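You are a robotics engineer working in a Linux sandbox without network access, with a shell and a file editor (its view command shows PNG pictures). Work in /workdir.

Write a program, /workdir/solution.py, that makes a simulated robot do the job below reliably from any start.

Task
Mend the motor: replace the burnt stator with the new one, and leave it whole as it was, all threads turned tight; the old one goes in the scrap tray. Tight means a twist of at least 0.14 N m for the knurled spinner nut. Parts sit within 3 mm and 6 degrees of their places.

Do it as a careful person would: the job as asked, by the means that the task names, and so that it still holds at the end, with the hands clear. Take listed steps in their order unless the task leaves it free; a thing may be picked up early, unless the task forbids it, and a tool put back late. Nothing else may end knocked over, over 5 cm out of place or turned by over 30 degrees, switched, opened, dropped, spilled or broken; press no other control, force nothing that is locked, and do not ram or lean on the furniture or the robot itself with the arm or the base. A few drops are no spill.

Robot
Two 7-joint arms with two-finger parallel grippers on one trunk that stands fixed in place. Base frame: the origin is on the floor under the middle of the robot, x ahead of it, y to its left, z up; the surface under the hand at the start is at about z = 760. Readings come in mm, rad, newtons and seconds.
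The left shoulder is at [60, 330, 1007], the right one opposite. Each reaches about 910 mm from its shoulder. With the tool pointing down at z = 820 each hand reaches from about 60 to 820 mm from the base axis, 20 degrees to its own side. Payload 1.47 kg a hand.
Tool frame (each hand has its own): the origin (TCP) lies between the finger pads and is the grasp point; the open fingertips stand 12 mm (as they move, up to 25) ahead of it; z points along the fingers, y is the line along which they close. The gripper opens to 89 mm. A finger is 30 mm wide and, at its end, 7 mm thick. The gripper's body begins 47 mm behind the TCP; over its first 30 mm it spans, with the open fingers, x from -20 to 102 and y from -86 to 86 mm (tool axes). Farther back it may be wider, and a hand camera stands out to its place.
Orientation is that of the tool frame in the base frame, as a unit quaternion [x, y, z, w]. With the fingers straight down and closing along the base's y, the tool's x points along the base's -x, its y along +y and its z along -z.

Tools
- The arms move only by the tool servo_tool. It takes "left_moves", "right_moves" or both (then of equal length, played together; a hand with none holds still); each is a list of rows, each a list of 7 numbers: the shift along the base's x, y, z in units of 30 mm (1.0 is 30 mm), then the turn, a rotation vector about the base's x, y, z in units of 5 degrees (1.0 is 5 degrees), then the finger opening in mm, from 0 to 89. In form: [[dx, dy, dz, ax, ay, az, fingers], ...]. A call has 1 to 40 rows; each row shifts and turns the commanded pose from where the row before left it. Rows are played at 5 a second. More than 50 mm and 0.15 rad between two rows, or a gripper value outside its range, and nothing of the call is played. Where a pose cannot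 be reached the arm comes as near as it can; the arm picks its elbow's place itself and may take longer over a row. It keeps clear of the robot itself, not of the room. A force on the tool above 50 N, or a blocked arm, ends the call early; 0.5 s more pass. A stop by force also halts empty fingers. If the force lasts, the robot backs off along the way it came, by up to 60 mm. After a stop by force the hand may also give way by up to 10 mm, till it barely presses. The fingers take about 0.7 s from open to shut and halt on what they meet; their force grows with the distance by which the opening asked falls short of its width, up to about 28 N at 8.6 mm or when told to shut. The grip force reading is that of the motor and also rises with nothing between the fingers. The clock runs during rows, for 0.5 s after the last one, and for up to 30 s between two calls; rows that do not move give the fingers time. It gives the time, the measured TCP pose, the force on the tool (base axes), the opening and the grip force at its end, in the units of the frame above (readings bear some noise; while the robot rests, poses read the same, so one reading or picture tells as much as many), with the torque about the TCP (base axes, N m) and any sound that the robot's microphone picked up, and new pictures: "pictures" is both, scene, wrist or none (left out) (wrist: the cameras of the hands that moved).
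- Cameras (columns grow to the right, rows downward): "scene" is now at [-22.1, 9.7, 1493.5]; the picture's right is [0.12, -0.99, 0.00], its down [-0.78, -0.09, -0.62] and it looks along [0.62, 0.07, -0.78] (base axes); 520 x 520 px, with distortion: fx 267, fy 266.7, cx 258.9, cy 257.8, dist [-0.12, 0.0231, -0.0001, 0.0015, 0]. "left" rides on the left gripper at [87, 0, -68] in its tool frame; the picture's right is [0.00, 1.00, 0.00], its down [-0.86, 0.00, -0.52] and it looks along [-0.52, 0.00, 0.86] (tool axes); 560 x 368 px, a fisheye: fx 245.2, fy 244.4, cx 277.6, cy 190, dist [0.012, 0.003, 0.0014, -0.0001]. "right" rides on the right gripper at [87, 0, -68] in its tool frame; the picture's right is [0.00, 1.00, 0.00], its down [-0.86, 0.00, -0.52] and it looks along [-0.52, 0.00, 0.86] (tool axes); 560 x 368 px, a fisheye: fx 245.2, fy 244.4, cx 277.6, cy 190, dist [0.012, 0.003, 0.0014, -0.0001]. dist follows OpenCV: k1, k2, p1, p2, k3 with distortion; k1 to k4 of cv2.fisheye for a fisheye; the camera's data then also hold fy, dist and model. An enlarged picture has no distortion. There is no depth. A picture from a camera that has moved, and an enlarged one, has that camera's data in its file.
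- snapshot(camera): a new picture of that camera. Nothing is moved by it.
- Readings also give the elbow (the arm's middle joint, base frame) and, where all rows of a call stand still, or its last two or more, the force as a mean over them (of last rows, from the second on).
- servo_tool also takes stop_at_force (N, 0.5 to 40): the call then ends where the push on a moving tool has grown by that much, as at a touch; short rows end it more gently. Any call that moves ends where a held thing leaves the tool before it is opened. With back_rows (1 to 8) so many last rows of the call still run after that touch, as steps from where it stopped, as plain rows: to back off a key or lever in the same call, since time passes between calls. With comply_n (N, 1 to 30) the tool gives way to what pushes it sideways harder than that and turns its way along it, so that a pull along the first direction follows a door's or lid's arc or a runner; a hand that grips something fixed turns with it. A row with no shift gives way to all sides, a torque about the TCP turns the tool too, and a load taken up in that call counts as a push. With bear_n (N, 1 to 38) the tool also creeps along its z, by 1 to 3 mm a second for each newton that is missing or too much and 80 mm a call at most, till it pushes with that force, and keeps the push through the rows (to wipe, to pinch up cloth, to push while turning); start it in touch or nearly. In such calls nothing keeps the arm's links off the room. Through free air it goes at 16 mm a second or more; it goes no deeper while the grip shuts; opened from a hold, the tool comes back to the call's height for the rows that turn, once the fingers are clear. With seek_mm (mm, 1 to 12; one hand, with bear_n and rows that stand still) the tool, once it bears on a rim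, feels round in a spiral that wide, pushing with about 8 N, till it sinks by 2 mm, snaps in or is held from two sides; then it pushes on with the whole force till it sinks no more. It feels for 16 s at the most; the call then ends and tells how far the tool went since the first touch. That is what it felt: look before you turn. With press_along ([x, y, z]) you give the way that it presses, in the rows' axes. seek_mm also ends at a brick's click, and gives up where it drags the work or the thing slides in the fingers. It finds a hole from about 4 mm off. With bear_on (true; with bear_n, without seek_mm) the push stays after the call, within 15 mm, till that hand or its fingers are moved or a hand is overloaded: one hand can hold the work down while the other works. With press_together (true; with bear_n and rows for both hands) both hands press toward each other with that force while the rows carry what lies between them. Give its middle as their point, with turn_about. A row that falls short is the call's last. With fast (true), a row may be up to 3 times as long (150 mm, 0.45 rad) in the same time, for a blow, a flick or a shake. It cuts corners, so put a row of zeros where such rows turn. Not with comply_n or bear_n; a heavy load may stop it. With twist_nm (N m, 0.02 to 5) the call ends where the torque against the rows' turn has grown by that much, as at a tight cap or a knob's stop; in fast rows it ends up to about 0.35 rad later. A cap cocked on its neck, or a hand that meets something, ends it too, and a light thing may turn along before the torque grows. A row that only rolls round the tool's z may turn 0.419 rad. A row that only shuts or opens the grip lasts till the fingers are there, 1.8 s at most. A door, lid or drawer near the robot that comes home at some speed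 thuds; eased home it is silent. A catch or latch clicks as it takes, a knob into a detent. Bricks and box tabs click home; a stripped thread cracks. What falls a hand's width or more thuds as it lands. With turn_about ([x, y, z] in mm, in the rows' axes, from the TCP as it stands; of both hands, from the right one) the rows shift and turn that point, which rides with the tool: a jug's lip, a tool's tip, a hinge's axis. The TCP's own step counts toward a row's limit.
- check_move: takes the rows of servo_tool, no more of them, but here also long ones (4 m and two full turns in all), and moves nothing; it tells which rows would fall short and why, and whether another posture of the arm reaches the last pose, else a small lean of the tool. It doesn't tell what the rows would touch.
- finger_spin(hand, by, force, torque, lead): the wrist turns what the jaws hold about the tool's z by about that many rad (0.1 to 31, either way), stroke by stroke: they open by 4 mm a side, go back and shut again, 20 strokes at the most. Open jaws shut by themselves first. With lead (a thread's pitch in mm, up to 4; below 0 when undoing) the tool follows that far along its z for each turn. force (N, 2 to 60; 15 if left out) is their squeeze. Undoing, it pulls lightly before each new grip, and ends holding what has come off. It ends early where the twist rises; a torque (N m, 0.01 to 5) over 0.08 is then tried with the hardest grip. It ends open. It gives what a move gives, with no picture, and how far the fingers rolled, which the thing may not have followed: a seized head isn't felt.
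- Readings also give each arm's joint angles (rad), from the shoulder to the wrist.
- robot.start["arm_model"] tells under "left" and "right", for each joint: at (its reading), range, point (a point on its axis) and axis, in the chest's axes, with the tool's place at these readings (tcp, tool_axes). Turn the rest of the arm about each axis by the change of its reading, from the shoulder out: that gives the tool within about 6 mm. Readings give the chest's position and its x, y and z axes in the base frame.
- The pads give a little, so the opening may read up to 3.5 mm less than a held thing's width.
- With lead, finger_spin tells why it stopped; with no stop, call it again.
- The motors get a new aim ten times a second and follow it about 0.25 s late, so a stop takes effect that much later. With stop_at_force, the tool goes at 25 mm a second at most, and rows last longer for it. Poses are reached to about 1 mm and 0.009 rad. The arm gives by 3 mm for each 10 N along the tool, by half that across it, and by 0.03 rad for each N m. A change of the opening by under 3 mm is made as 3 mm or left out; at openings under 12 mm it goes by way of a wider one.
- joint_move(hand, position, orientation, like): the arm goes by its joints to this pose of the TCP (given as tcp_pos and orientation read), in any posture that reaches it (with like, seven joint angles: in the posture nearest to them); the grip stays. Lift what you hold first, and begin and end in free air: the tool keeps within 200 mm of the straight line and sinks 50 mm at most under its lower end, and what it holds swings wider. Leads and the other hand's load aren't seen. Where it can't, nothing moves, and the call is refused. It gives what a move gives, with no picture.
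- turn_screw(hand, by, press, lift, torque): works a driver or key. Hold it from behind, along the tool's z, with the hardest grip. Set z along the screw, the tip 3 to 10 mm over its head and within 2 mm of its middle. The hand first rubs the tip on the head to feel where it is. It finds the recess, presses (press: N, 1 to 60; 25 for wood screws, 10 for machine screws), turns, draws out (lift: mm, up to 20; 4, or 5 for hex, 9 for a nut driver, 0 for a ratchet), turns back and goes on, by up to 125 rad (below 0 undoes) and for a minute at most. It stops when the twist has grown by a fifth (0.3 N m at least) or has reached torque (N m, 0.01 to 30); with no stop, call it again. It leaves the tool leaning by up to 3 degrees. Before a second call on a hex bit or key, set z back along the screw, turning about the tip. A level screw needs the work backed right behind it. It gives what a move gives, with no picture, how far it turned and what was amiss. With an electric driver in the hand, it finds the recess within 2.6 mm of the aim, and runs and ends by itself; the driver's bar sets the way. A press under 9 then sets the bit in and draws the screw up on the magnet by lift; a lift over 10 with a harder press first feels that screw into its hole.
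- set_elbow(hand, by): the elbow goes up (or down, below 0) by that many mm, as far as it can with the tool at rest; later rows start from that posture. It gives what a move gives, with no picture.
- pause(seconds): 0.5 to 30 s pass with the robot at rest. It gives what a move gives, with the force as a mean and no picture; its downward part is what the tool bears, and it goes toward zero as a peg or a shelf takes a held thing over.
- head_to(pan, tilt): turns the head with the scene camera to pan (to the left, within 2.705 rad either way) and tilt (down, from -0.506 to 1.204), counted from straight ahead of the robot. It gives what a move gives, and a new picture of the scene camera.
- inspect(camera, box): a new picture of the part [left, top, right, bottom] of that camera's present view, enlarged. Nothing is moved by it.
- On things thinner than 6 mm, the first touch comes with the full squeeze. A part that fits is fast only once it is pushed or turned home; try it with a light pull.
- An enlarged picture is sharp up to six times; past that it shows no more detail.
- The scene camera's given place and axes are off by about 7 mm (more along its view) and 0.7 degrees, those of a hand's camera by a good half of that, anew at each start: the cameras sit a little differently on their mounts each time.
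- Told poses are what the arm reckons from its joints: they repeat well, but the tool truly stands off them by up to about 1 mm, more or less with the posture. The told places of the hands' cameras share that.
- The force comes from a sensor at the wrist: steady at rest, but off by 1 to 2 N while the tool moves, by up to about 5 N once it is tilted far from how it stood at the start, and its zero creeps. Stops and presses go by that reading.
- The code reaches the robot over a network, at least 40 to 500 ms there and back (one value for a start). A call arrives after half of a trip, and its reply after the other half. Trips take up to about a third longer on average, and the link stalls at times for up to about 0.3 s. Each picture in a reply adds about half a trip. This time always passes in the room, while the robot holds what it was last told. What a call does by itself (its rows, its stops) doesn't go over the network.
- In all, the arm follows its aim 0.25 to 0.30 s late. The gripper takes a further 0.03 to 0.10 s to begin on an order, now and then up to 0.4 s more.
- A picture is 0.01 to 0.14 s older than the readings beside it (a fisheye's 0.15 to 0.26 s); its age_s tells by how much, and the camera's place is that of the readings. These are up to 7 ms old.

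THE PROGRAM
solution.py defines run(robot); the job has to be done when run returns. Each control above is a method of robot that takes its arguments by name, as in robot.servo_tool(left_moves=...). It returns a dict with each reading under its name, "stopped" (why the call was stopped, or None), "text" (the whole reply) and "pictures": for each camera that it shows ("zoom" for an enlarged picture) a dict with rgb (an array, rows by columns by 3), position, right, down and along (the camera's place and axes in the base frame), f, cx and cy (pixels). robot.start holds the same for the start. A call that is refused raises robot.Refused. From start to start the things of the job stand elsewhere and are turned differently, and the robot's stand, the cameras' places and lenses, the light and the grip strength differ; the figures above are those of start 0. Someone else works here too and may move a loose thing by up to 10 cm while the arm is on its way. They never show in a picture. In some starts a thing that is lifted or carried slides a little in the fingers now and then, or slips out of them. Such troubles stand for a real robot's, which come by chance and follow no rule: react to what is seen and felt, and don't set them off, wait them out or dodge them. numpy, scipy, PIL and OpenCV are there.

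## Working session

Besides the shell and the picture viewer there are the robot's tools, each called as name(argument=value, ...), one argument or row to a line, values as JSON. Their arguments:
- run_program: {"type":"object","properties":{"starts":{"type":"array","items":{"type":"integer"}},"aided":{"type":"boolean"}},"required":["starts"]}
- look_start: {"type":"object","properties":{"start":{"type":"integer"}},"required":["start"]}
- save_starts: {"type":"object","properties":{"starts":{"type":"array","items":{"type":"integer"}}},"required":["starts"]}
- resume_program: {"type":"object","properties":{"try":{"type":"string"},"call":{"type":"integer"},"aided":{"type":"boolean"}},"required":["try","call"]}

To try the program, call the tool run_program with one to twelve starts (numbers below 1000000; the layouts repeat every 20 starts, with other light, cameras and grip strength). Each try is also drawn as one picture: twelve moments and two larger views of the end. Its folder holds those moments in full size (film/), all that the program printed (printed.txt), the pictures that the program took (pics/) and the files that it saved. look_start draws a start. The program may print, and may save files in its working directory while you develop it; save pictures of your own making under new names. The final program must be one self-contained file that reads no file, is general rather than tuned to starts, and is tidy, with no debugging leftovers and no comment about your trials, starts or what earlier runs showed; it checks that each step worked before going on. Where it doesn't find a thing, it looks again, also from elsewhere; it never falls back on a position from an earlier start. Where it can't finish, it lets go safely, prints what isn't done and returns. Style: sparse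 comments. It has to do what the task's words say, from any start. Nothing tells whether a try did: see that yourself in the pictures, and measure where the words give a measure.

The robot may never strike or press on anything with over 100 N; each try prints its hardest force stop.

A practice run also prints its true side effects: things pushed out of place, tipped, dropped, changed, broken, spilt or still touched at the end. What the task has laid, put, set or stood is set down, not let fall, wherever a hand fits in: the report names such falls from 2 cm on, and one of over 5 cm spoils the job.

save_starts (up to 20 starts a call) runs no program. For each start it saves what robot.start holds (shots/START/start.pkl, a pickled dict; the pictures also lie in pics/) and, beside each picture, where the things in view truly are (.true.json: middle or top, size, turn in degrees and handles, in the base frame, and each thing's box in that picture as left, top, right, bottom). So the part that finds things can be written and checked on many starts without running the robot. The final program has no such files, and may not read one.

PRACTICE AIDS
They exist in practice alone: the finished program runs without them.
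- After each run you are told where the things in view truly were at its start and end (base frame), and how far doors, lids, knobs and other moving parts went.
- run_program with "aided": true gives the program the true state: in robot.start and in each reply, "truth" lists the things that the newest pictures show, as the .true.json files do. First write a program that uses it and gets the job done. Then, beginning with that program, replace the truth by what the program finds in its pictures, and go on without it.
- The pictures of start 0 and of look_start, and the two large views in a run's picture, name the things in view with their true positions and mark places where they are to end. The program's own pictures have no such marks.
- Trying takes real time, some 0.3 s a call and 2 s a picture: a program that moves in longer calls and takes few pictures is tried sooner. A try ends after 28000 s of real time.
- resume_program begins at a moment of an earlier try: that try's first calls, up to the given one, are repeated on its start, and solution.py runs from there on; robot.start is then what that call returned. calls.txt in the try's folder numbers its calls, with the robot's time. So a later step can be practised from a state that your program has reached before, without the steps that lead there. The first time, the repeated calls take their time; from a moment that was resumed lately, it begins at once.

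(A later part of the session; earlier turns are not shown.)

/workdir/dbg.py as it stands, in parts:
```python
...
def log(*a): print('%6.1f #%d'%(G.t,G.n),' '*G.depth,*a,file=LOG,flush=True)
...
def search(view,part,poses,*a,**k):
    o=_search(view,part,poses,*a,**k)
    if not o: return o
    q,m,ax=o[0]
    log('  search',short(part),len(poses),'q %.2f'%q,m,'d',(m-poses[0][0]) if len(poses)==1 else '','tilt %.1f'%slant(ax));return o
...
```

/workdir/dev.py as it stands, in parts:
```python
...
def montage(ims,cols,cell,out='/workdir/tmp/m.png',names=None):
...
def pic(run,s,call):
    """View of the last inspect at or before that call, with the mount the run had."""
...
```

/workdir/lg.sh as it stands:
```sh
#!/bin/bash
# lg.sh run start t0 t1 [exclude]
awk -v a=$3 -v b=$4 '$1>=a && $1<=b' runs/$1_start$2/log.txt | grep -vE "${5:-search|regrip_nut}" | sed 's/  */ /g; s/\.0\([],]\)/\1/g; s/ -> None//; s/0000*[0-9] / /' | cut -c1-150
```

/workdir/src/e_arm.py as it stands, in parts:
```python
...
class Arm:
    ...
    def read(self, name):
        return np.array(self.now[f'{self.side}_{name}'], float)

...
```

run_program(
  starts=[120,121,122,123,126,127,129,131],
  aided=true,
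)

```text
start 120: the program ran to its end; ended at 376 s after 269 calls; force stops 0; side effects: none; picture: runs/021_start120/film.png
truly, at the start (base frame, mm): new stator middle [460.0, 29.0, 777.0], turned -173.0 degrees; motor bell middle [557.0, 146.0, 831.0], turned -90.0 degrees; long carbon propeller middle [557.0, 146.0, 849.0], turned -90.0 degrees; red drive washer middle [557.0, 146.0, 859.0], turned -90.0 degrees; knurled spinner nut middle [557.0, 146.0, 877.0], turned -90.0 degrees; scrap tray top [577.0, -116.0, 773.0], turned -90.0 degrees; thrust stand middle [557.0, 146.0, 821.0], turned -90.0 degrees; teal kit board middle [557.0, 146.0, 764.0], turned -90.0 degrees; scrap tray middle [577.0, -116.0, 781.0], turned -90.0 degrees; lid middle [734.0, -105.0, 866.0], turned -90.0 degrees
truly, at the end (base frame, mm): new stator middle [460.0, 29.0, 777.0], turned -173.0 degrees; motor bell middle [557.0, 146.0, 831.0], turned -90.0 degrees; long carbon propeller middle [494.0, 204.0, 774.0], turned -105.0 degrees; red drive washer middle [564.0, 362.0, 773.0], turned -91.0 degrees; knurled spinner nut middle [563.0, 306.0, 783.0], turned -75.0 degrees; scrap tray top [577.0, -116.0, 773.0], turned -90.0 degrees; memory card middle [461.0, 604.0, 765.0], turned -3.0 degrees; memory card middle [488.0, 604.0, 765.0], turned 0.0 degrees; memory card middle [515.0, 604.0, 765.0], turned 3.0 degrees; usb stick middle [582.0, 604.0, 768.0], turned 6.0 degrees
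truly, parts that move: yaw stick turns from 0 (shut) to 25 (open) degrees: -0 at the start, -0 to -0 on the way, -0 at the end; rear left drone arm turns from 0 (shut) to 52 (open) degrees: 52 at the start, 52 to 52 on the way, 52 at the end; throttle stick turns from 0 (shut) to 25 (open) degrees: -0 at the start, -0 to -0 on the way, -0 at the end
144 Again: the drive washer slipped out of the fingers
185 Again: the propeller slipped out of the fingers
205 Again: the propeller was missed
226 Again: the propeller was missed
246 Again: the propeller was missed
268 Again: the propeller was missed
288 Again: the propeller was missed
308 Again: the propeller was missed
330 Again: the propeller was missed
351 Again: the propeller was missed
371 Again: the propeller was missed
Stopped: too many setbacks. Not done: take off the propeller, take off the bell, scrap the burnt stator, fit the new stator, fit the bell, fit the propeller, fit the drive washer, screw the nut tight

start 121: the program ran to its end; ended at 235 s after 145 calls; force stops 0; side effects: none; picture: runs/021_start121/film.png
truly, at the start (base frame, mm): new stator middle [439.0, 42.0, 777.0], turned -164.0 degrees; motor bell middle [507.0, 146.0, 831.0], turned -90.0 degrees; long carbon propeller middle [507.0, 146.0, 849.0], turned -90.0 degrees; knurled spinner nut middle [507.0, 146.0, 877.0], turned -90.0 degrees; scrap tray top [488.0, -65.0, 773.0], turned -125.0 degrees; scrap tray middle [488.0, -65.0, 781.0], turned -125.0 degrees; thrust stand middle [507.0, 146.0, 821.0], turned -90.0 degrees; teal kit board middle [507.0, 146.0, 764.0], turned -90.0 degrees
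truly, at the end (base frame, mm): new stator middle [439.0, 42.0, 777.0], turned -164.0 degrees; motor bell middle [507.0, 146.0, 831.0], turned -90.0 degrees; long carbon propeller middle [507.0, 146.0, 849.0], turned -90.0 degrees; knurled spinner nut middle [512.0, 306.0, 783.0], turned -56.0 degrees; scrap tray top [488.0, -65.0, 773.0], turned -125.0 degrees; memory card middle [411.0, 604.0, 765.0], turned -3.0 degrees; memory card middle [438.0, 604.0, 765.0], turned 0.0 degrees; memory card middle [465.0, 604.0, 765.0], turned 3.0 degrees; usb stick middle [532.0, 604.0, 768.0], turned 6.0 degrees; parts tray middle [532.0, 677.0, 777.0], turned 0.0 degrees
truly, parts that move: yaw stick turns from 0 (shut) to 25 (open) degrees: -0 at the start, -0 to -0 on the way, -0 at the end; rear left drone arm turns from 0 (shut) to 52 (open) degrees: 52 at the start, 52 to 52 on the way, 52 at the end; throttle stick turns from 0 (shut) to 25 (open) degrees: -0 at the start, -0 to -0 on the way, -0 at the end; remote's PHOTO button slides from 0 (shut) to 2 (open) mm: -0 at the start, -0 to -0 on the way, -0 at the end; remote's COMPASS button slides from 0 (shut) to 2 (open) mm: -0 at the start, -0 to -0 on the way, -0 at the end; remote's LEVEL button slides from 0 (shut) to 2 (open) mm: -0 at the start, -0 to -0 on the way, -0 at the end; remote's MOTORS button slides from 0 (shut) to 2 (open) mm: -0 at the start, -0 to -0 on the way, -0 at the end; camera tilt slider slides from 0 (shut) to 32 (open) mm: 0 at the start, 0 to 0 on the way, 0 at the end
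154 Again: the drive washer slipped out of the fingers
Stopped: the drive washer was not found. Not done: take off the drive washer, take off the propeller, take off the bell, scrap the burnt stator, fit the new stator, fit the bell, fit the propeller, fit the drive washer, screw the nut tight

start 122: the program ran to its end; ended at 478 s after 267 calls; force stops 0; side effects: none; picture: runs/021_start122/film.png
truly, at the start (base frame, mm): new stator middle [562.0, 200.0, 777.0], turned 101.0 degrees; motor bell middle [657.0, 246.0, 831.0], turned -90.0 degrees; long carbon propeller middle [657.0, 246.0, 849.0], turned -90.0 degrees; red drive washer middle [657.0, 246.0, 859.0], turned -90.0 degrees; knurled spinner nut middle [657.0, 246.0, 877.0], turned -90.0 degrees; scrap tray top [677.0, -16.0, 773.0], turned -90.0 degrees; thrust stand middle [657.0, 246.0, 821.0], turned -90.0 degrees; teal kit board middle [657.0, 246.0, 764.0], turned -90.0 degrees
truly, at the end (base frame, mm): new stator middle [562.0, 200.0, 777.0], turned 100.0 degrees; motor bell middle [656.0, 246.0, 831.0], turned -90.0 degrees; long carbon propeller middle [590.0, 321.0, 774.0], turned -83.0 degrees; red drive washer middle [660.0, 461.0, 773.0], turned -37.0 degrees; knurled spinner nut middle [661.0, 406.0, 783.0], turned -84.0 degrees; scrap tray top [677.0, -16.0, 773.0], turned -90.0 degrees
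truly, parts that move: yaw stick turns from 0 (shut) to 25 (open) degrees: -0 at the start, -0 to -0 on the way, -0 at the end; throttle stick turns from 0 (shut) to 25 (open) degrees: -0 at the start, -0 to -0 on the way, -0 at the end; remote's PHOTO button slides from 0 (shut) to 2 (open) mm: -0 at the start, -0 to -0 on the way, -0 at the end
178 Again: the drive washer slipped out of the fingers
230 Again: the propeller slipped out of the fingers
258 Again: the propeller was missed
285 Again: the propeller was missed
312 Again: the propeller was missed
339 Again: the propeller was missed
366 Again: the propeller was missed
393 Again: the propeller was missed
420 Again: the propeller was missed
447 Again: the propeller was missed
474 Again: the propeller was missed
Stopped: too many setbacks. Not done: take off the propeller, take off the bell, scrap the burnt stator, fit the new stator, fit the bell, fit the propeller, fit the drive washer, screw the nut tight

start 123: the program ran to its end; ended at 554 s after 388 calls; force stops 0; side effects: none; picture: runs/021_start123/film.png
truly, at the start (base frame, mm): new stator middle [438.0, 40.0, 777.0], turned 120.0 degrees; motor bell middle [457.0, 196.0, 831.0], turned -90.0 degrees; long carbon propeller middle [457.0, 196.0, 849.0], turned -90.0 degrees; red drive washer middle [457.0, 196.0, 859.0], turned -90.0 degrees; knurled spinner nut middle [457.0, 196.0, 877.0], turned -90.0 degrees; burnt stator middle [457.0, 196.0, 828.0], turned -90.0 degrees; scrap tray top [477.0, -66.0, 773.0], turned -90.0 degrees; lid middle [634.0, -55.0, 866.0], turned -90.0 degrees; scrap tray middle [477.0, -66.0, 781.0], turned -90.0 degrees; propeller tub middle [634.0, -55.0, 814.0], turned -90.0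 degrees; thrust stand middle [457.0, 196.0, 821.0], turned -90.0 degrees; teal kit board middle [457.0, 196.0, 764.0], turned -90.0 degrees; motor leaflet middle [675.0, 196.0, 875.0], turned -90.0 degrees; mug middle [740.0, -172.0, 807.0], turned 0.0 degrees
truly, at the end (base frame, mm): new stator middle [457.0, 196.0, 828.0], turned 120.0 degrees; motor bell middle [457.0, 196.0, 831.0], turned -153.0 degrees; long carbon propeller middle [457.0, 196.0, 849.0], turned -90.0 degrees; red drive washer middle [457.0, 196.0, 859.0], turned -90.0 degrees; knurled spinner nut middle [457.0, 196.0, 877.0], turned 9.0 degrees; burnt stator middle [477.0, -65.0, 781.0], turned 20.0 degrees; scrap tray top [477.0, -66.0, 773.0], turned -90.0 degrees; memory card middle [361.0, 654.0, 765.0], turned -3.0 degrees; memory card middle [388.0, 654.0, 765.0], turned 0.0 degrees; memory card middle [415.0, 654.0, 765.0], turned 3.0 degrees; usb stick middle [482.0, 654.0, 768.0], turned 6.0 degrees; thrust stand middle [457.0, 196.0, 821.0], turned -90.0 degrees; teal kit board middle [457.0, 196.0, 764.0], turned -90.0 degrees; drone battery middle [630.0, -410.0, 769.0], turned -96.0 degrees; parts tray middle [482.0, 727.0, 777.0], turned 0.0 degrees
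truly, parts that move: remote's COMPASS button slides from 0 (shut) to 2 (open) mm: -0 at the start, -0 to -0 on the way, -0 at the end; yaw stick turns from 0 (shut) to 25 (open) degrees: -0 at the start, -0 to -0 on the way, -0 at the end; remote's LEVEL button slides from 0 (shut) to 2 (open) mm: -0 at the start, -0 to -0 on the way, -0 at the end; remote's MOTORS button slides from 0 (shut) to 2 (open) mm: -0 at the start, -0 to -0 on the way, -0 at the end; remote's POWER button slides from 0 (shut) to 2 (open) mm: -0 at the start, -0 to -0 on the way, -0 at the end; throttle stick turns from 0 (shut) to 25 (open) degrees: -0 at the start, -0 to -0 on the way, -0 at the end; remote's PHOTO button slides from 0 (shut) to 2 (open) mm: -0 at the start, -0 to -0 on the way, -0 at the end; dotted left-hand rear propeller turns from 0 (shut) to 360 (open) degrees: -0 at the start, -0 to -0 on the way, -0 at the end
125 Again: the spinner nut slipped out of the fingers
162 Again: the drive washer slipped out of the fingers
252 Again: the burnt stator slipped out of the fingers
333 Again: the bell slipped out of the fingers
The motor is mended

start 126: the program ran to its end; ended at 944 s after 634 calls; force stops 0; side effects: motor bell was dropped, not set down; motor stator was dropped, not set down; motor burnt was dropped, not set down; picture: runs/021_start126/film.png
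truly, at the start (base frame, mm): new stator middle [414.0, -163.0, 777.0], turned -88.0 degrees; motor bell middle [507.0, 46.0, 831.0], turned -90.0 degrees; long carbon propeller middle [507.0, 46.0, 849.0], turned -90.0 degrees; knurled spinner nut middle [507.0, 46.0, 877.0], turned -90.0 degrees; burnt stator middle [507.0, 46.0, 828.0], turned -90.0 degrees; scrap tray top [527.0, -216.0, 773.0], turned -90.0 degrees; thrust stand middle [507.0, 46.0, 821.0], turned -90.0 degrees; teal kit board middle [507.0, 46.0, 764.0], turned -90.0 degrees; scrap tray middle [527.0, -216.0, 781.0], turned -90.0 degrees; lid middle [684.0, -205.0, 866.0], turned -90.0 degrees
truly, at the end (base frame, mm): new stator middle [507.0, 47.0, 828.0], turned -90.0 degrees; motor bell middle [506.0, 47.0, 851.0], turned 63.0 degrees; long carbon propeller middle [446.0, 255.0, 774.0], turned -89.0 degrees; red drive washer middle [511.0, 263.0, 773.0], turned -95.0 degrees; knurled spinner nut middle [509.0, 217.0, 783.0], turned -58.0 degrees; burnt stator middle [525.0, -217.0, 781.0], turned -159.0 degrees; scrap tray top [527.0, -215.0, 773.0], turned -90.0 degrees; memory card middle [411.0, 504.0, 765.0], turned -3.0 degrees; memory card middle [438.0, 504.0, 765.0], turned 0.0 degrees; memory card middle [465.0, 504.0, 765.0], turned 3.0 degrees; usb stick middle [532.0, 504.0, 768.0], turned 6.0 degrees; parts tray middle [532.0, 577.0, 777.0], turned 0.0 degrees; hex key set middle [532.0, 654.0, 778.0], turned 0.0 degrees; scrap tray middle [527.0, -215.0, 781.0], turned -90.0 degrees
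truly, parts that move: yaw stick turns from 0 (shut) to 25 (open) degrees: -0 at the start, -0 to -0 on the way, -0 at the end; rear left drone arm turns from 0 (shut) to 52 (open) degrees: 52 at the start, 52 to 52 on the way, 52 at the end; throttle stick turns from 0 (shut) to 25 (open) degrees: -0 at the start, -0 to -0 on the way, -0 at the end; remote's PHOTO button slides from 0 (shut) to 2 (open) mm: -0 at the start, -0 to -0 on the way, -0 at the end; dotted left-hand rear propeller turns from 0 (shut) to 360 (open) degrees: -0 at the start, -0 to -0 on the way, -0 at the end; TEST button slides from 0 (shut) to 2 (open) mm: -0 at the start, -0 to -0 on the way, -0 at the end; remote's MOTORS button slides from 0 (shut) to 2 (open) mm: -0 at the start, -0 to -0 on the way, -0 at the end; remote's LEVEL button slides from 0 (shut) to 2 (open) mm: -0 at the start, -0 to -0 on the way, -0 at the end
132 Again: the spinner nut slipped out of the fingers
172 Again: the drive washer slipped out of the fingers
238 Again: the bell slipped out of the fingers
289 Again: the burnt stator slipped out of the fingers
381 Again: the new stator slipped out of the fingers
478 Again: the bell is not on its seat
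532 Again: the bell is not on its seat
588 Again: the bell is not on its seat
634 Again: the bell is not on its seat
686 Again: the bell is not on its seat
742 Again: the bell is not on its seat
789 Again: the bell is not on its seat
841 Again: the bell is not on its seat
893 Again: the bell is not on its seat
940 Again: the bell is not on its seat
Stopped: too many setbacks. Not done: fit the bell, fit the propeller, fit the drive washer, screw the nut tight

start 127: the program ran to its end; ended at 632 s after 406 calls; force stops 0; side effects: none; picture: runs/021_start127/film.png
truly, at the start (base frame, mm): new stator middle [489.0, 11.0, 777.0], turned -56.0 degrees; motor bell middle [507.0, 146.0, 831.0], turned -90.0 degrees; long carbon propeller middle [507.0, 146.0, 849.0], turned -90.0 degrees; red drive washer middle [507.0, 146.0, 859.0], turned -90.0 degrees; knurled spinner nut middle [507.0, 146.0, 877.0], turned -90.0 degrees; burnt stator middle [507.0, 146.0, 828.0], turned -90.0 degrees; scrap tray top [527.0, -116.0, 773.0], turned -90.0 degrees; thrust stand middle [507.0, 146.0, 821.0], turned -90.0 degrees; scrap tray middle [527.0, -116.0, 781.0], turned -90.0 degrees; teal kit board middle [507.0, 146.0, 764.0], turned -90.0 degrees; lid middle [684.0, -105.0, 866.0], turned -90.0 degrees; yaw stick middle [745.0, 374.0, 810.0], turned to -0.0 degrees (shut 0.0, open 25.0); motor leaflet middle [725.0, 146.0, 875.0], turned -90.0 degrees; memory card middle [438.0, 604.0, 765.0], turned 0.0 degrees; memory card middle [465.0, 604.0, 765.0], turned 3.0 degrees; memory card middle [411.0, 604.0, 765.0], turned -3.0 degrees
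truly, at the end (base frame, mm): new stator middle [507.0, 145.0, 828.0], turned -60.0 degrees; motor bell middle [507.0, 145.0, 831.0], turned -86.0 degrees; long carbon propeller middle [507.0, 146.0, 849.0], turned -89.0 degrees; red drive washer middle [507.0, 146.0, 859.0], turned 1.0 degrees; knurled spinner nut middle [507.0, 146.0, 877.0], turned 9.0 degrees; burnt stator middle [528.0, -115.0, 781.0], turned 10.0 degrees; scrap tray top [527.0, -116.0, 773.0], turned -90.0 degrees; memory card middle [411.0, 604.0, 765.0], turned -3.0 degrees; memory card middle [438.0, 604.0, 765.0], turned 0.0 degrees; memory card middle [465.0, 604.0, 765.0], turned 3.0 degrees; usb stick middle [532.0, 604.0, 768.0], turned 6.0 degrees; parts tray middle [532.0, 677.0, 777.0], turned 0.0 degrees
truly, parts that move: yaw stick turns from 0 (shut) to 25 (open) degrees: -0 at the start, -0 to -0 on the way, -0 at the end; rear left drone arm turns from 0 (shut) to 52 (open) degrees: 52 at the start, 52 to 52 on the way, 52 at the end; throttle stick turns from 0 (shut) to 25 (open) degrees: -0 at the start, -0 to -0 on the way, -0 at the end; remote's MOTORS button slides from 0 (shut) to 2 (open) mm: -0 at the start, -0 to -0 on the way, -0 at the end; remote's LEVEL button slides from 0 (shut) to 2 (open) mm: -0 at the start, -0 to -0 on the way, -0 at the end; remote's POWER button slides from 0 (shut) to 2 (open) mm: -0 at the start, -0 to -0 on the way, -0 at the end; remote's COMPASS button slides from 0 (shut) to 2 (open) mm: -0 at the start, -0 to -0 on the way, -0 at the end; remote's PHOTO button slides from 0 (shut) to 2 (open) mm: -0 at the start, -0 to -0 on the way, -0 at the end
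174 Again: the propeller slipped out of the fingers
189 Again: the propeller was missed
275 Again: the bell slipped out of the fingers
389 Again: the bell slipped out of the fingers
The motor is mended

start 129: the program ran to its end; ended at 514 s after 331 calls; force stops 0; side effects: none; picture: runs/021_start129/film.png
truly, at the start (base frame, mm): new stator middle [556.0, -22.0, 777.0], turned 69.0 degrees; motor bell middle [607.0, 146.0, 831.0], turned -90.0 degrees; long carbon propeller middle [607.0, 146.0, 849.0], turned -90.0 degrees; knurled spinner nut middle [607.0, 146.0, 877.0], turned -90.0 degrees; scrap tray top [627.0, -116.0, 773.0], turned -90.0 degrees; scrap tray middle [627.0, -116.0, 781.0], turned -90.0 degrees
truly, at the end (base frame, mm): new stator middle [607.0, 146.0, 828.0], turned 62.0 degrees; motor bell middle [607.0, 146.0, 831.0], turned -89.0 degrees; long carbon propeller middle [607.0, 146.0, 849.0], turned -89.0 degrees; red drive washer middle [607.0, 146.0, 859.0], turned -89.0 degrees; knurled spinner nut middle [607.0, 146.0, 877.0], turned -34.0 degrees; burnt stator middle [627.0, -118.0, 781.0], turned 47.0 degrees; scrap tray top [627.0, -116.0, 773.0], turned -90.0 degrees; memory card middle [511.0, 604.0, 765.0], turned -3.0 degrees; memory card middle [538.0, 604.0, 765.0], turned 0.0 degrees; memory card middle [565.0, 604.0, 765.0], turned 3.0 degrees
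truly, parts that move: rear left drone arm turns from 0 (shut) to 52 (open) degrees: 52 at the start, 52 to 52 on the way, 52 at the end; throttle stick turns from 0 (shut) to 25 (open) degrees: -0 at the start, -0 to -0 on the way, -0 at the end; TEST button slides from 0 (shut) to 2 (open) mm: -0 at the start, -0 to -0 on the way, -0 at the end
The motor is mended

start 131: the program ran to its end; ended at 465 s after 323 calls; force stops 0; side effects: none; picture: runs/021_start131/film.png
truly, at the start (base frame, mm): new stator middle [509.0, 134.0, 777.0], turned 81.0 degrees; motor bell middle [607.0, 196.0, 831.0], turned -90.0 degrees; long carbon propeller middle [607.0, 196.0, 849.0], turned -90.0 degrees; red drive washer middle [607.0, 196.0, 859.0], turned -90.0 degrees; knurled spinner nut middle [607.0, 196.0, 877.0], turned -90.0 degrees; scrap tray top [650.0, 50.0, 773.0], turned -15.0 degrees; scrap tray middle [650.0, 50.0, 781.0], turned -15.0 degrees; thrust stand middle [607.0, 196.0, 821.0], turned -90.0 degrees; lid middle [784.0, -55.0, 866.0], turned -90.0 degrees; teal kit board middle [607.0, 196.0, 764.0], turned -90.0 degrees; memory card middle [511.0, 654.0, 765.0], turned -3.0 degrees; memory card middle [538.0, 654.0, 765.0], turned 0.0 degrees; memory card middle [565.0, 654.0, 765.0], turned 3.0 degrees; propeller tub middle [784.0, -55.0, 814.0], turned -90.0 degrees
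truly, at the end (base frame, mm): new stator middle [497.0, 137.0, 781.0], turned 90.0 degrees; motor bell middle [607.0, 196.0, 831.0], turned -90.0 degrees; long carbon propeller middle [607.0, 196.0, 849.0], turned -84.0 degrees; knurled spinner nut middle [720.0, 278.0, 774.0], turned -115.0 degrees; scrap tray top [650.0, 50.0, 773.0], turned -15.0 degrees; memory card middle [511.0, 654.0, 765.0], turned -3.0 degrees; memory card middle [538.0, 654.0, 765.0], turned 0.0 degrees; memory card middle [565.0, 654.0, 765.0], turned 3.0 degrees
truly, parts that move: yaw stick turns from 0 (shut) to 25 (open) degrees: -0 at the start, -0 to -0 on the way, -0 at the end; rear left drone arm turns from 0 (shut) to 52 (open) degrees: 52 at the start, 52 to 52 on the way, 52 at the end; throttle stick turns from 0 (shut) to 25 (open) degrees: -0 at the start, -0 to -0 on the way, -0 at the end; dotted left-hand rear propeller turns from 0 (shut) to 360 (open) degrees: -0 at the start, -0 to -0 on the way, -0 at the end; remote's COMPASS button slides from 0 (shut) to 2 (open) mm: -0 at the start, -0 to -0 on the way, -0 at the end; remote's PHOTO button slides from 0 (shut) to 2 (open) mm: -0 at the start, -0 to -0 on the way, -0 at the end; remote's LEVEL button slides from 0 (shut) to 2 (open) mm: -0 at the start, -0 to -0 on the way, -0 at the end; remote's MOTORS button slides from 0 (shut) to 2 (open) mm: -0 at the start, -0 to -0 on the way, -0 at the end
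120 Again: the spinner nut slipped out of the fingers
138 Again: the spinner nut was missed
167 Again: the spinner nut was missed
240 Again: the spinner nut was missed
309 Again: the spinner nut was missed
377 Again: the spinner nut was missed
Stopped: the spinner nut was not found. Not done: take off the spinner nut, take off the drive washer, take off the propeller, take off the bell, scrap the burnt stator, fit the new stator, fit the bell, fit the propeller, fit the drive washer, screw the nut tight
```

```bash
cd /workdir; grep DROP runs/021_start*/log.txt | sed 's/runs.021_start//; s/.log.txt//; s/  */ /g; s/array//; s/\.\([], ]\)/\1/g' | cut -c1-120
```

```text
120: 143.1 #91 DROP washer at [ 3 144 158] -> (([ 6, 186, 4]), (-91.0, 0))
120: 184.3 #123 DROP propeller at [-26 90 158] -> (([-63, 58, 5]), (-105.0, 0))
121: 152.6 #92 DROP washer at [ 3 143 158] -> (([-26, 87, 4]), (-157.0, 0))
122: 176.2 #91 DROP washer at [ 5 215 93] -> (([ 4, 228, 4]), (-36.0, 0))
122: 228.3 #120 DROP propeller at [-34 120 158] -> (([-66, 75, 5]), (-83.0, 0))
123: 124.2 #80 DROP nut at [ 5 161 93] -> (([ 6, 162, 15]), (-34.0, 0))
123: 161.2 #108 DROP washer at [ 5 216 158] -> (([ 4, 228, 5]), (-90.0, 0))
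123: 251.0 #166 DROP burnt at [ 10 -131 166] -> (([ 11, -116, 9]), (-89.0, 0))
123: 332.1 #226 DROP bell at [ 3 72 158] -> (([-6, 80, 22]), (-124.0, 23))
126: 130.4 #79 DROP nut at [ 5 160 126] -> (([ 5, 159, 14]), (-52.0, 0))
126: 170.4 #107 DROP washer at [ 5 216 125] -> (([ 5, 215, 4]), (-95.0, 0))
126: 236.3 #148 DROP bell at [ 6 178 158] -> (([ 17, 104, 12]), (117.0, 180))
126: 288.2 #180 DROP burnt at [-45 -97 158] -> (([ -31, -126, 8]), (111.0, 180))
126: 379.4 #233 DROP new at [ -67 -149 158] -> (([ -68, -158, 8]), (-86.0, 0))
127: 172.7 #105 DROP propeller at [-59 210 92] -> (([-63, 211, 5]), (-91.0, 0))
127: 274.0 #170 DROP bell at [ 11 286 127] -> (([ -2, 282, 12]), (-91.0, 0))
127: 388.1 #243 DROP bell at [ 3 71 158] -> (([-0, 79, 22]), (-93.0, 25))
131: 119.5 #78 DROP nut at [ 2 64 158] -> (([113, 82, 5]), (-115.0, 0))
```

```bash
cd /workdir && ./lg.sh 021 120 185 230 'regrip|screws|see_stand'; ./lg.sh 021 122 230 260 'regrip|screws|see_stand'
```

```text
 185.3 #124 !! AGAIN the propeller slipped out of the fingers
 185.3 #124 > set_aside propeller
 187.7 #127 search propeller 29 q 0.54 [492.1 204.1 773.7] d tilt 0.0
 187.7 #127 search propeller 13 q 0.25 [410.3 307.6 765.6] d tilt 0.0
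 187.7 #127 spot propeller -> ([492.1 204.1 773.7],[587.3 86.9 788.5],[554.3 70.1 789.2]) T ([494, 204, 774], -105, 0)
 191.5 #130 search propeller 1 q 0.78 [492.4 203.8 773.4] d [ 0.3 -0.2 -0.3] tilt 0.3
 191.5 #130 examine L propeller -> True [492.8 203.9 774.6] yaw 74.9 tilt 0.0 T ([494, 204, 774], -105, 0)
 198.4 #134 search propeller 1 q 0.73 [492.5 202.5 773.3] d [-0.3 -1.4 -1.2] tilt 0.7
 198.4 #134 examine L propeller -> True [492.7 203.1 774.6] yaw 74.9 tilt 0.0 T ([494, 204, 774], -105, 0)
 203.3 #137 lower -> 11.90 [493.4 202.7 807.4] [-0.6 -1. 1.7]
 205.1 #139 !! AGAIN the propeller was missed
 205.1 #139 > set_aside propeller
 208.4 #143 search propeller 30 q 0.50 [492.8 204.1 773.8] d tilt 0.0
 208.4 #143 search propeller 12 q 0.35 [456.5 30.1 765.5] d tilt 0.0
 208.4 #143 spot propeller -> ([492.8 204.1 773.8],[516.2 205.3 788.1],[586.2 122.9 788.5]) T ([494, 204, 774], -105, 0)
 212.5 #146 search propeller 1 q 0.79 [492.4 203.8 773.7] d [-0.4 -0.4 -0.1] tilt 0.4
 212.5 #146 examine L propeller -> True [492.7 203.8 774.6] yaw 74.9 tilt 0.0 T ([494, 204, 774], -105, 0)
 219.5 #150 search propeller 1 q 0.73 [492.5 202.6 773.6] d [-0.3 -1.2 -1. ] tilt 0.9
 219.5 #150 examine L propeller -> True [492.6 203.1 774.6] yaw 74.9 tilt 0.0 T ([494, 204, 774], -105, 0)
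 224.4 #153 lower -> 12.10 [492.1 204.1 807.6] [0.3 0. 0. ]
 226.0 #155 !! AGAIN the propeller was missed
 226.0 #155 > set_aside propeller
 229.3 #159 search propeller 30 q 0.53 [492.9 204. 773.8] d tilt 0.0
 229.3 #159 search propeller 12 q 0.34 [454.7 17.3 765.1] d tilt 0.0
 229.3 #159 spot propeller -> ([492.9 204. 773.8],[516.4 204.9 788. ],[592.3 105.1 788.5]) T ([494, 204, 774], -105, 0)
 230.2 #121 !! AGAIN the propeller slipped out of the fingers
 230.2 #121 > set_aside propeller
 233.2 #124 search propeller 31 q 0.59 [588.9 321.2 773.5] d tilt 0.0
 233.2 #124 search propeller 13 q 0.36 [556.4 185.3 764.6] d tilt 0.0
 233.2 #124 spot propeller -> ([588.9 321.2 773.5],[617.1 309.6 788.1],[689.3 181.7 788. ]) T ([590, 321, 774], -83, 0)
 238.7 #127 search propeller 1 q 0.75 [589.7 320.9 772.9] d [ 0.8 -0.3 -0.6] tilt 0.6
 238.7 #127 examine L propeller -> True [589.1 321.3 774.4] yaw 97.9 tilt 0.0 T ([590, 321, 774], -83, 0)
 248.4 #132 search propeller 1 q 0.79 [589.2 320.7 773.5] d [ 0. -0.7 -0.9] tilt 0.3
 248.4 #132 examine L propeller -> True [589.1 321.1 774.4] yaw 98.0 tilt 0.0 T ([590, 321, 774], -83, 0)
 255.1 #135 lower -> 11.90 [589.5 321.5 807.2] [0. 0.2 0.5]
 257.5 #137 !! AGAIN the propeller was missed
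 257.5 #137 > set_aside propeller
```

```bash
cd /workdir && rm -f tmp/m.png; grep -E "examine L (bell|burnt)" runs/021_start126/log.txt | head -4 | sed 's/  */ /g' | cut -c1-130; ./lg.sh 021 131 119 140 'regrip|screws|see_stand'; ./lg.sh 021 121 154 190 'regrip|screws|see_stand' | head -20; cat tmp/x1.py | head -30
```

```text
 243.7 #155 examine L bell -> True [523.3 149.8 782. ] yaw -7.2 tilt 0.0 T ([523.0, 150.0, 781.0], 117.0, 180)
 414.4 #259 examine L bell -> False [515.8 331.5 782. ] yaw -7.0 tilt 0.0 T ([570.0, 315.0, 781.0], 117.0, 180)
 421.4 #265 examine L bell -> True [570. 315.3 782. ] yaw 29.2 tilt 0.0 T ([570.0, 315.0, 781.0], 117.0, 180)
 427.0 #268 examine L bell -> True [570. 315.7 782. ] yaw -2.2 tilt 0.0 T ([570.0, 315.0, 781.0], 117.0, 180)
 119.5 #78 DROP nut at [ 2. 64. 158.] -> (array([113., 82., 5.]), (-115, 0))
 120.4 #79 !! AGAIN the spinner nut slipped out of the fingers
 120.4 #79 > set_aside nut
 122.4 #82 search nut 32 q 0.44 [511.7 140.2 782.9] d tilt 0.0
 122.4 #82 search nut 14 q 0.56 [718.9 278. 773.7] d tilt 0.0
 122.4 #82 spot nut -> ([511.7 140.2 782.9],[624.2 150.5 797.2],[625.3 143.2 797.2]) T ([720, 278, 774], -115, 0)
 126.7 #85 search nut 1 q 0.27 [509.5 136. 781.8] d [-2.2 -4.2 -1.2] tilt 1.5
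 126.7 #85 search nut 32 q 0.42 [507.5 127.2 786.5] d tilt 14.7
 126.7 #85 examine L nut -> True [507.5 127.2 786.5] yaw -76.2 tilt 14.7 T ([720, 278, 774], -115, 0)
 131.0 #89 search nut 1 q 0.36 [508.2 126.9 785.9] d [ 0.7 -0.3 -0.6] tilt 14.0
 131.0 #89 search nut 32 q 0.42 [505.6 125.1 781.4] d tilt 14.0
 131.0 #89 examine L nut -> True [505.6 125.1 781.4] yaw -76.2 tilt 14.0 T ([720, 278, 774], -115, 0)
 136.4 #92 lower -> 16.89 [504.5 131.2 810.3] [0. 0. 0.8]
 138.2 #94 !! AGAIN the spinner nut was missed
 138.2 #94 > set_aside nut
 156.6 #96 search washer 28 q 0.89 [478.1 232.2 772.6] d tilt 0.0
 156.6 #96 search washer 19 q 0.12 [653.5 208.9 763.9] d tilt 0.0
 156.6 #96 spot washer -> ([478.1 232.2 772.6],[477.1 227. 773.4],[484. 227.4 773.2]) T ([480, 233, 773], -157, 0)
 161.1 #99 search washer 1 q 0.05 [475.8 238.9 773.1] d [-2.2 6.7 0.5] tilt 0.4
 161.1 #99 search washer 32 q 0.05 [474.8 247.8 767.2] d tilt 9.8
 161.1 #99 examine L washer -> False [478.1 232.2 772.6] yaw 0.0 tilt 0.0 T ([480, 233, 773], -157, 0)
 165.7 #102 search washer 24 q 0.84 [478. 233. 772.] d tilt 0.0
 165.7 #102 search washer 18 q 0.08 [646.3 219.4 764.3] d tilt 0.0
 165.7 #102 spot washer -> ([478. 233. 772.],[483.7 238.7 772.9],[480.6 225.6 773. ]) T ([480, 233, 773], -157, 0)
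 170.3 #105 search washer 1 q 0.05 [478.3 232.7 772. ] d [ 0.3 -0.3 0. ] tilt 1.0
 170.3 #105 search washer 32 q 0.05 [473.9 246.1 766.4] d tilt 8.9
 170.3 #105 examine L washer -> False [478. 233. 772.] yaw 0.0 tilt 0.0 T ([480, 233, 773], -157, 0)
 174.6 #108 search washer 24 q 0.89 [478. 231.8 772.5] d tilt 0.0
 174.6 #108 search washer 16 q 0.13 [362.4 289.3 764.3] d tilt 0.0
 174.6 #108 spot washer -> ([478. 231.8 772.5],[478. 231.2 772. ],[478.8 239.6 772.5]) T ([480, 233, 773], -157, 0)
 178.3 #111 search washer 32 q 0.88 [478.8 233.1 772.5] d tilt 0.0
 178.3 #111 search washer 14 q 0.10 [656.4 283.4 764.1] d tilt 0.0
 178.3 #111 spot washer -> ([478.8 233.1 772.5],[478. 230.9 772.9],[479.7 235.3 773.6]) T ([480, 233, 773], -157, 0)
 182.1 #114 search washer 30 q 0.25 [434.7 -96.3 773.1] d tilt 0.0
 182.1 #114 search washer 14 q 0.14 [359.4 -63.4 764.2] d tilt 0.0
def run(robot):
    r=Spy(robot);r.start=dict(robot.start);r.start['pictures']={s:robot.snapshot(camera=s)['pictures'][s] for s in('left','right')}
    j=Job(r);a=j.left;j.level=769.8;j.centre=np.array([557.,146.9]);a.opening=0
    foot=94+0.85*6
    for k in range(3):
        if k: j.regrip_nut(-WIND,foot);foot=min(foot+.85,100)
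        a.play(a.leg(2*UP))
        for _ in range(6): a.play(a.roll(min(54,WIND-a.wrist)))
        o=r.snapshot(camera='scene');print([(t['name'][:9],t['centre'],t['yaw'],t['tilt']) for t in o['truth'] if 'nut' in t['name'] or 'stand' in t['name']])
```

```bash
cd /workdir && rm -f tmp/m.png; grep -E "examine L (burnt|new)" runs/021_start126/log.txt | head -6 | sed 's/  */ /g' | cut -c1-130; cat > tmp/n1.py <<'EOF'
exec(open('/workdir/dev.py').read())
def calls(s,what): return [int(re.search(r'#(\d+)',l)[1]) for l in open(f'runs/021_start{s}/log.txt') if what in l]
c=calls(126,'examine L burnt');n=calls(126,'examine L new')
L=[(126,155),(127,calls(127,'examine L bell')[0]),(126,c[0]),(126,n[0]),(131,82),(121,99),(120,134),(123,calls(123,'examine L bell')[0])]
ims=[pic('021',s,k)('L').rgb for s,k in L]
montage([(255*(i/255.)**0.75).astype(np.uint8) for i in ims],4,380,names=L)
EOF
python tmp/n1.py
```

```text
 358.1 #220 examine L new -> True [ 414.2 -163.1 777.5] yaw 2.7 tilt 0.0 T ([414.0, -163.0, 777.0], -88.0, 0)
 365.1 #224 examine L new -> True [ 413.6 -163.6 777.5] yaw 2.7 tilt 0.0 T ([414.0, -163.0, 777.0], -88.0, 0)
 387.3 #240 examine L new -> True [ 438.5 -113.7 777.5] yaw 4.4 tilt 0.0 T ([439.0, -113.0, 777.0], -86.0, 0)Traceback (most recent call last):
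  File "/workdir/tmp/n1.py", line 4, in <module>
    L=[(126,155),(127,calls(127,'examine L bell')[0]),(126,c[0]),(126,n[0]),(131,82),(121,99),(120,134),(123,calls(123,'examine L bell')[0])]
                                                           ~^^^
IndexError: list index out of range
```

```bash
cd /workdir && sed -i "s/calls(126,'examine L burnt')/calls(126,'examine R burnt')/" tmp/n1.py && python tmp/n1.py && echo ok
```

```text
ok
```

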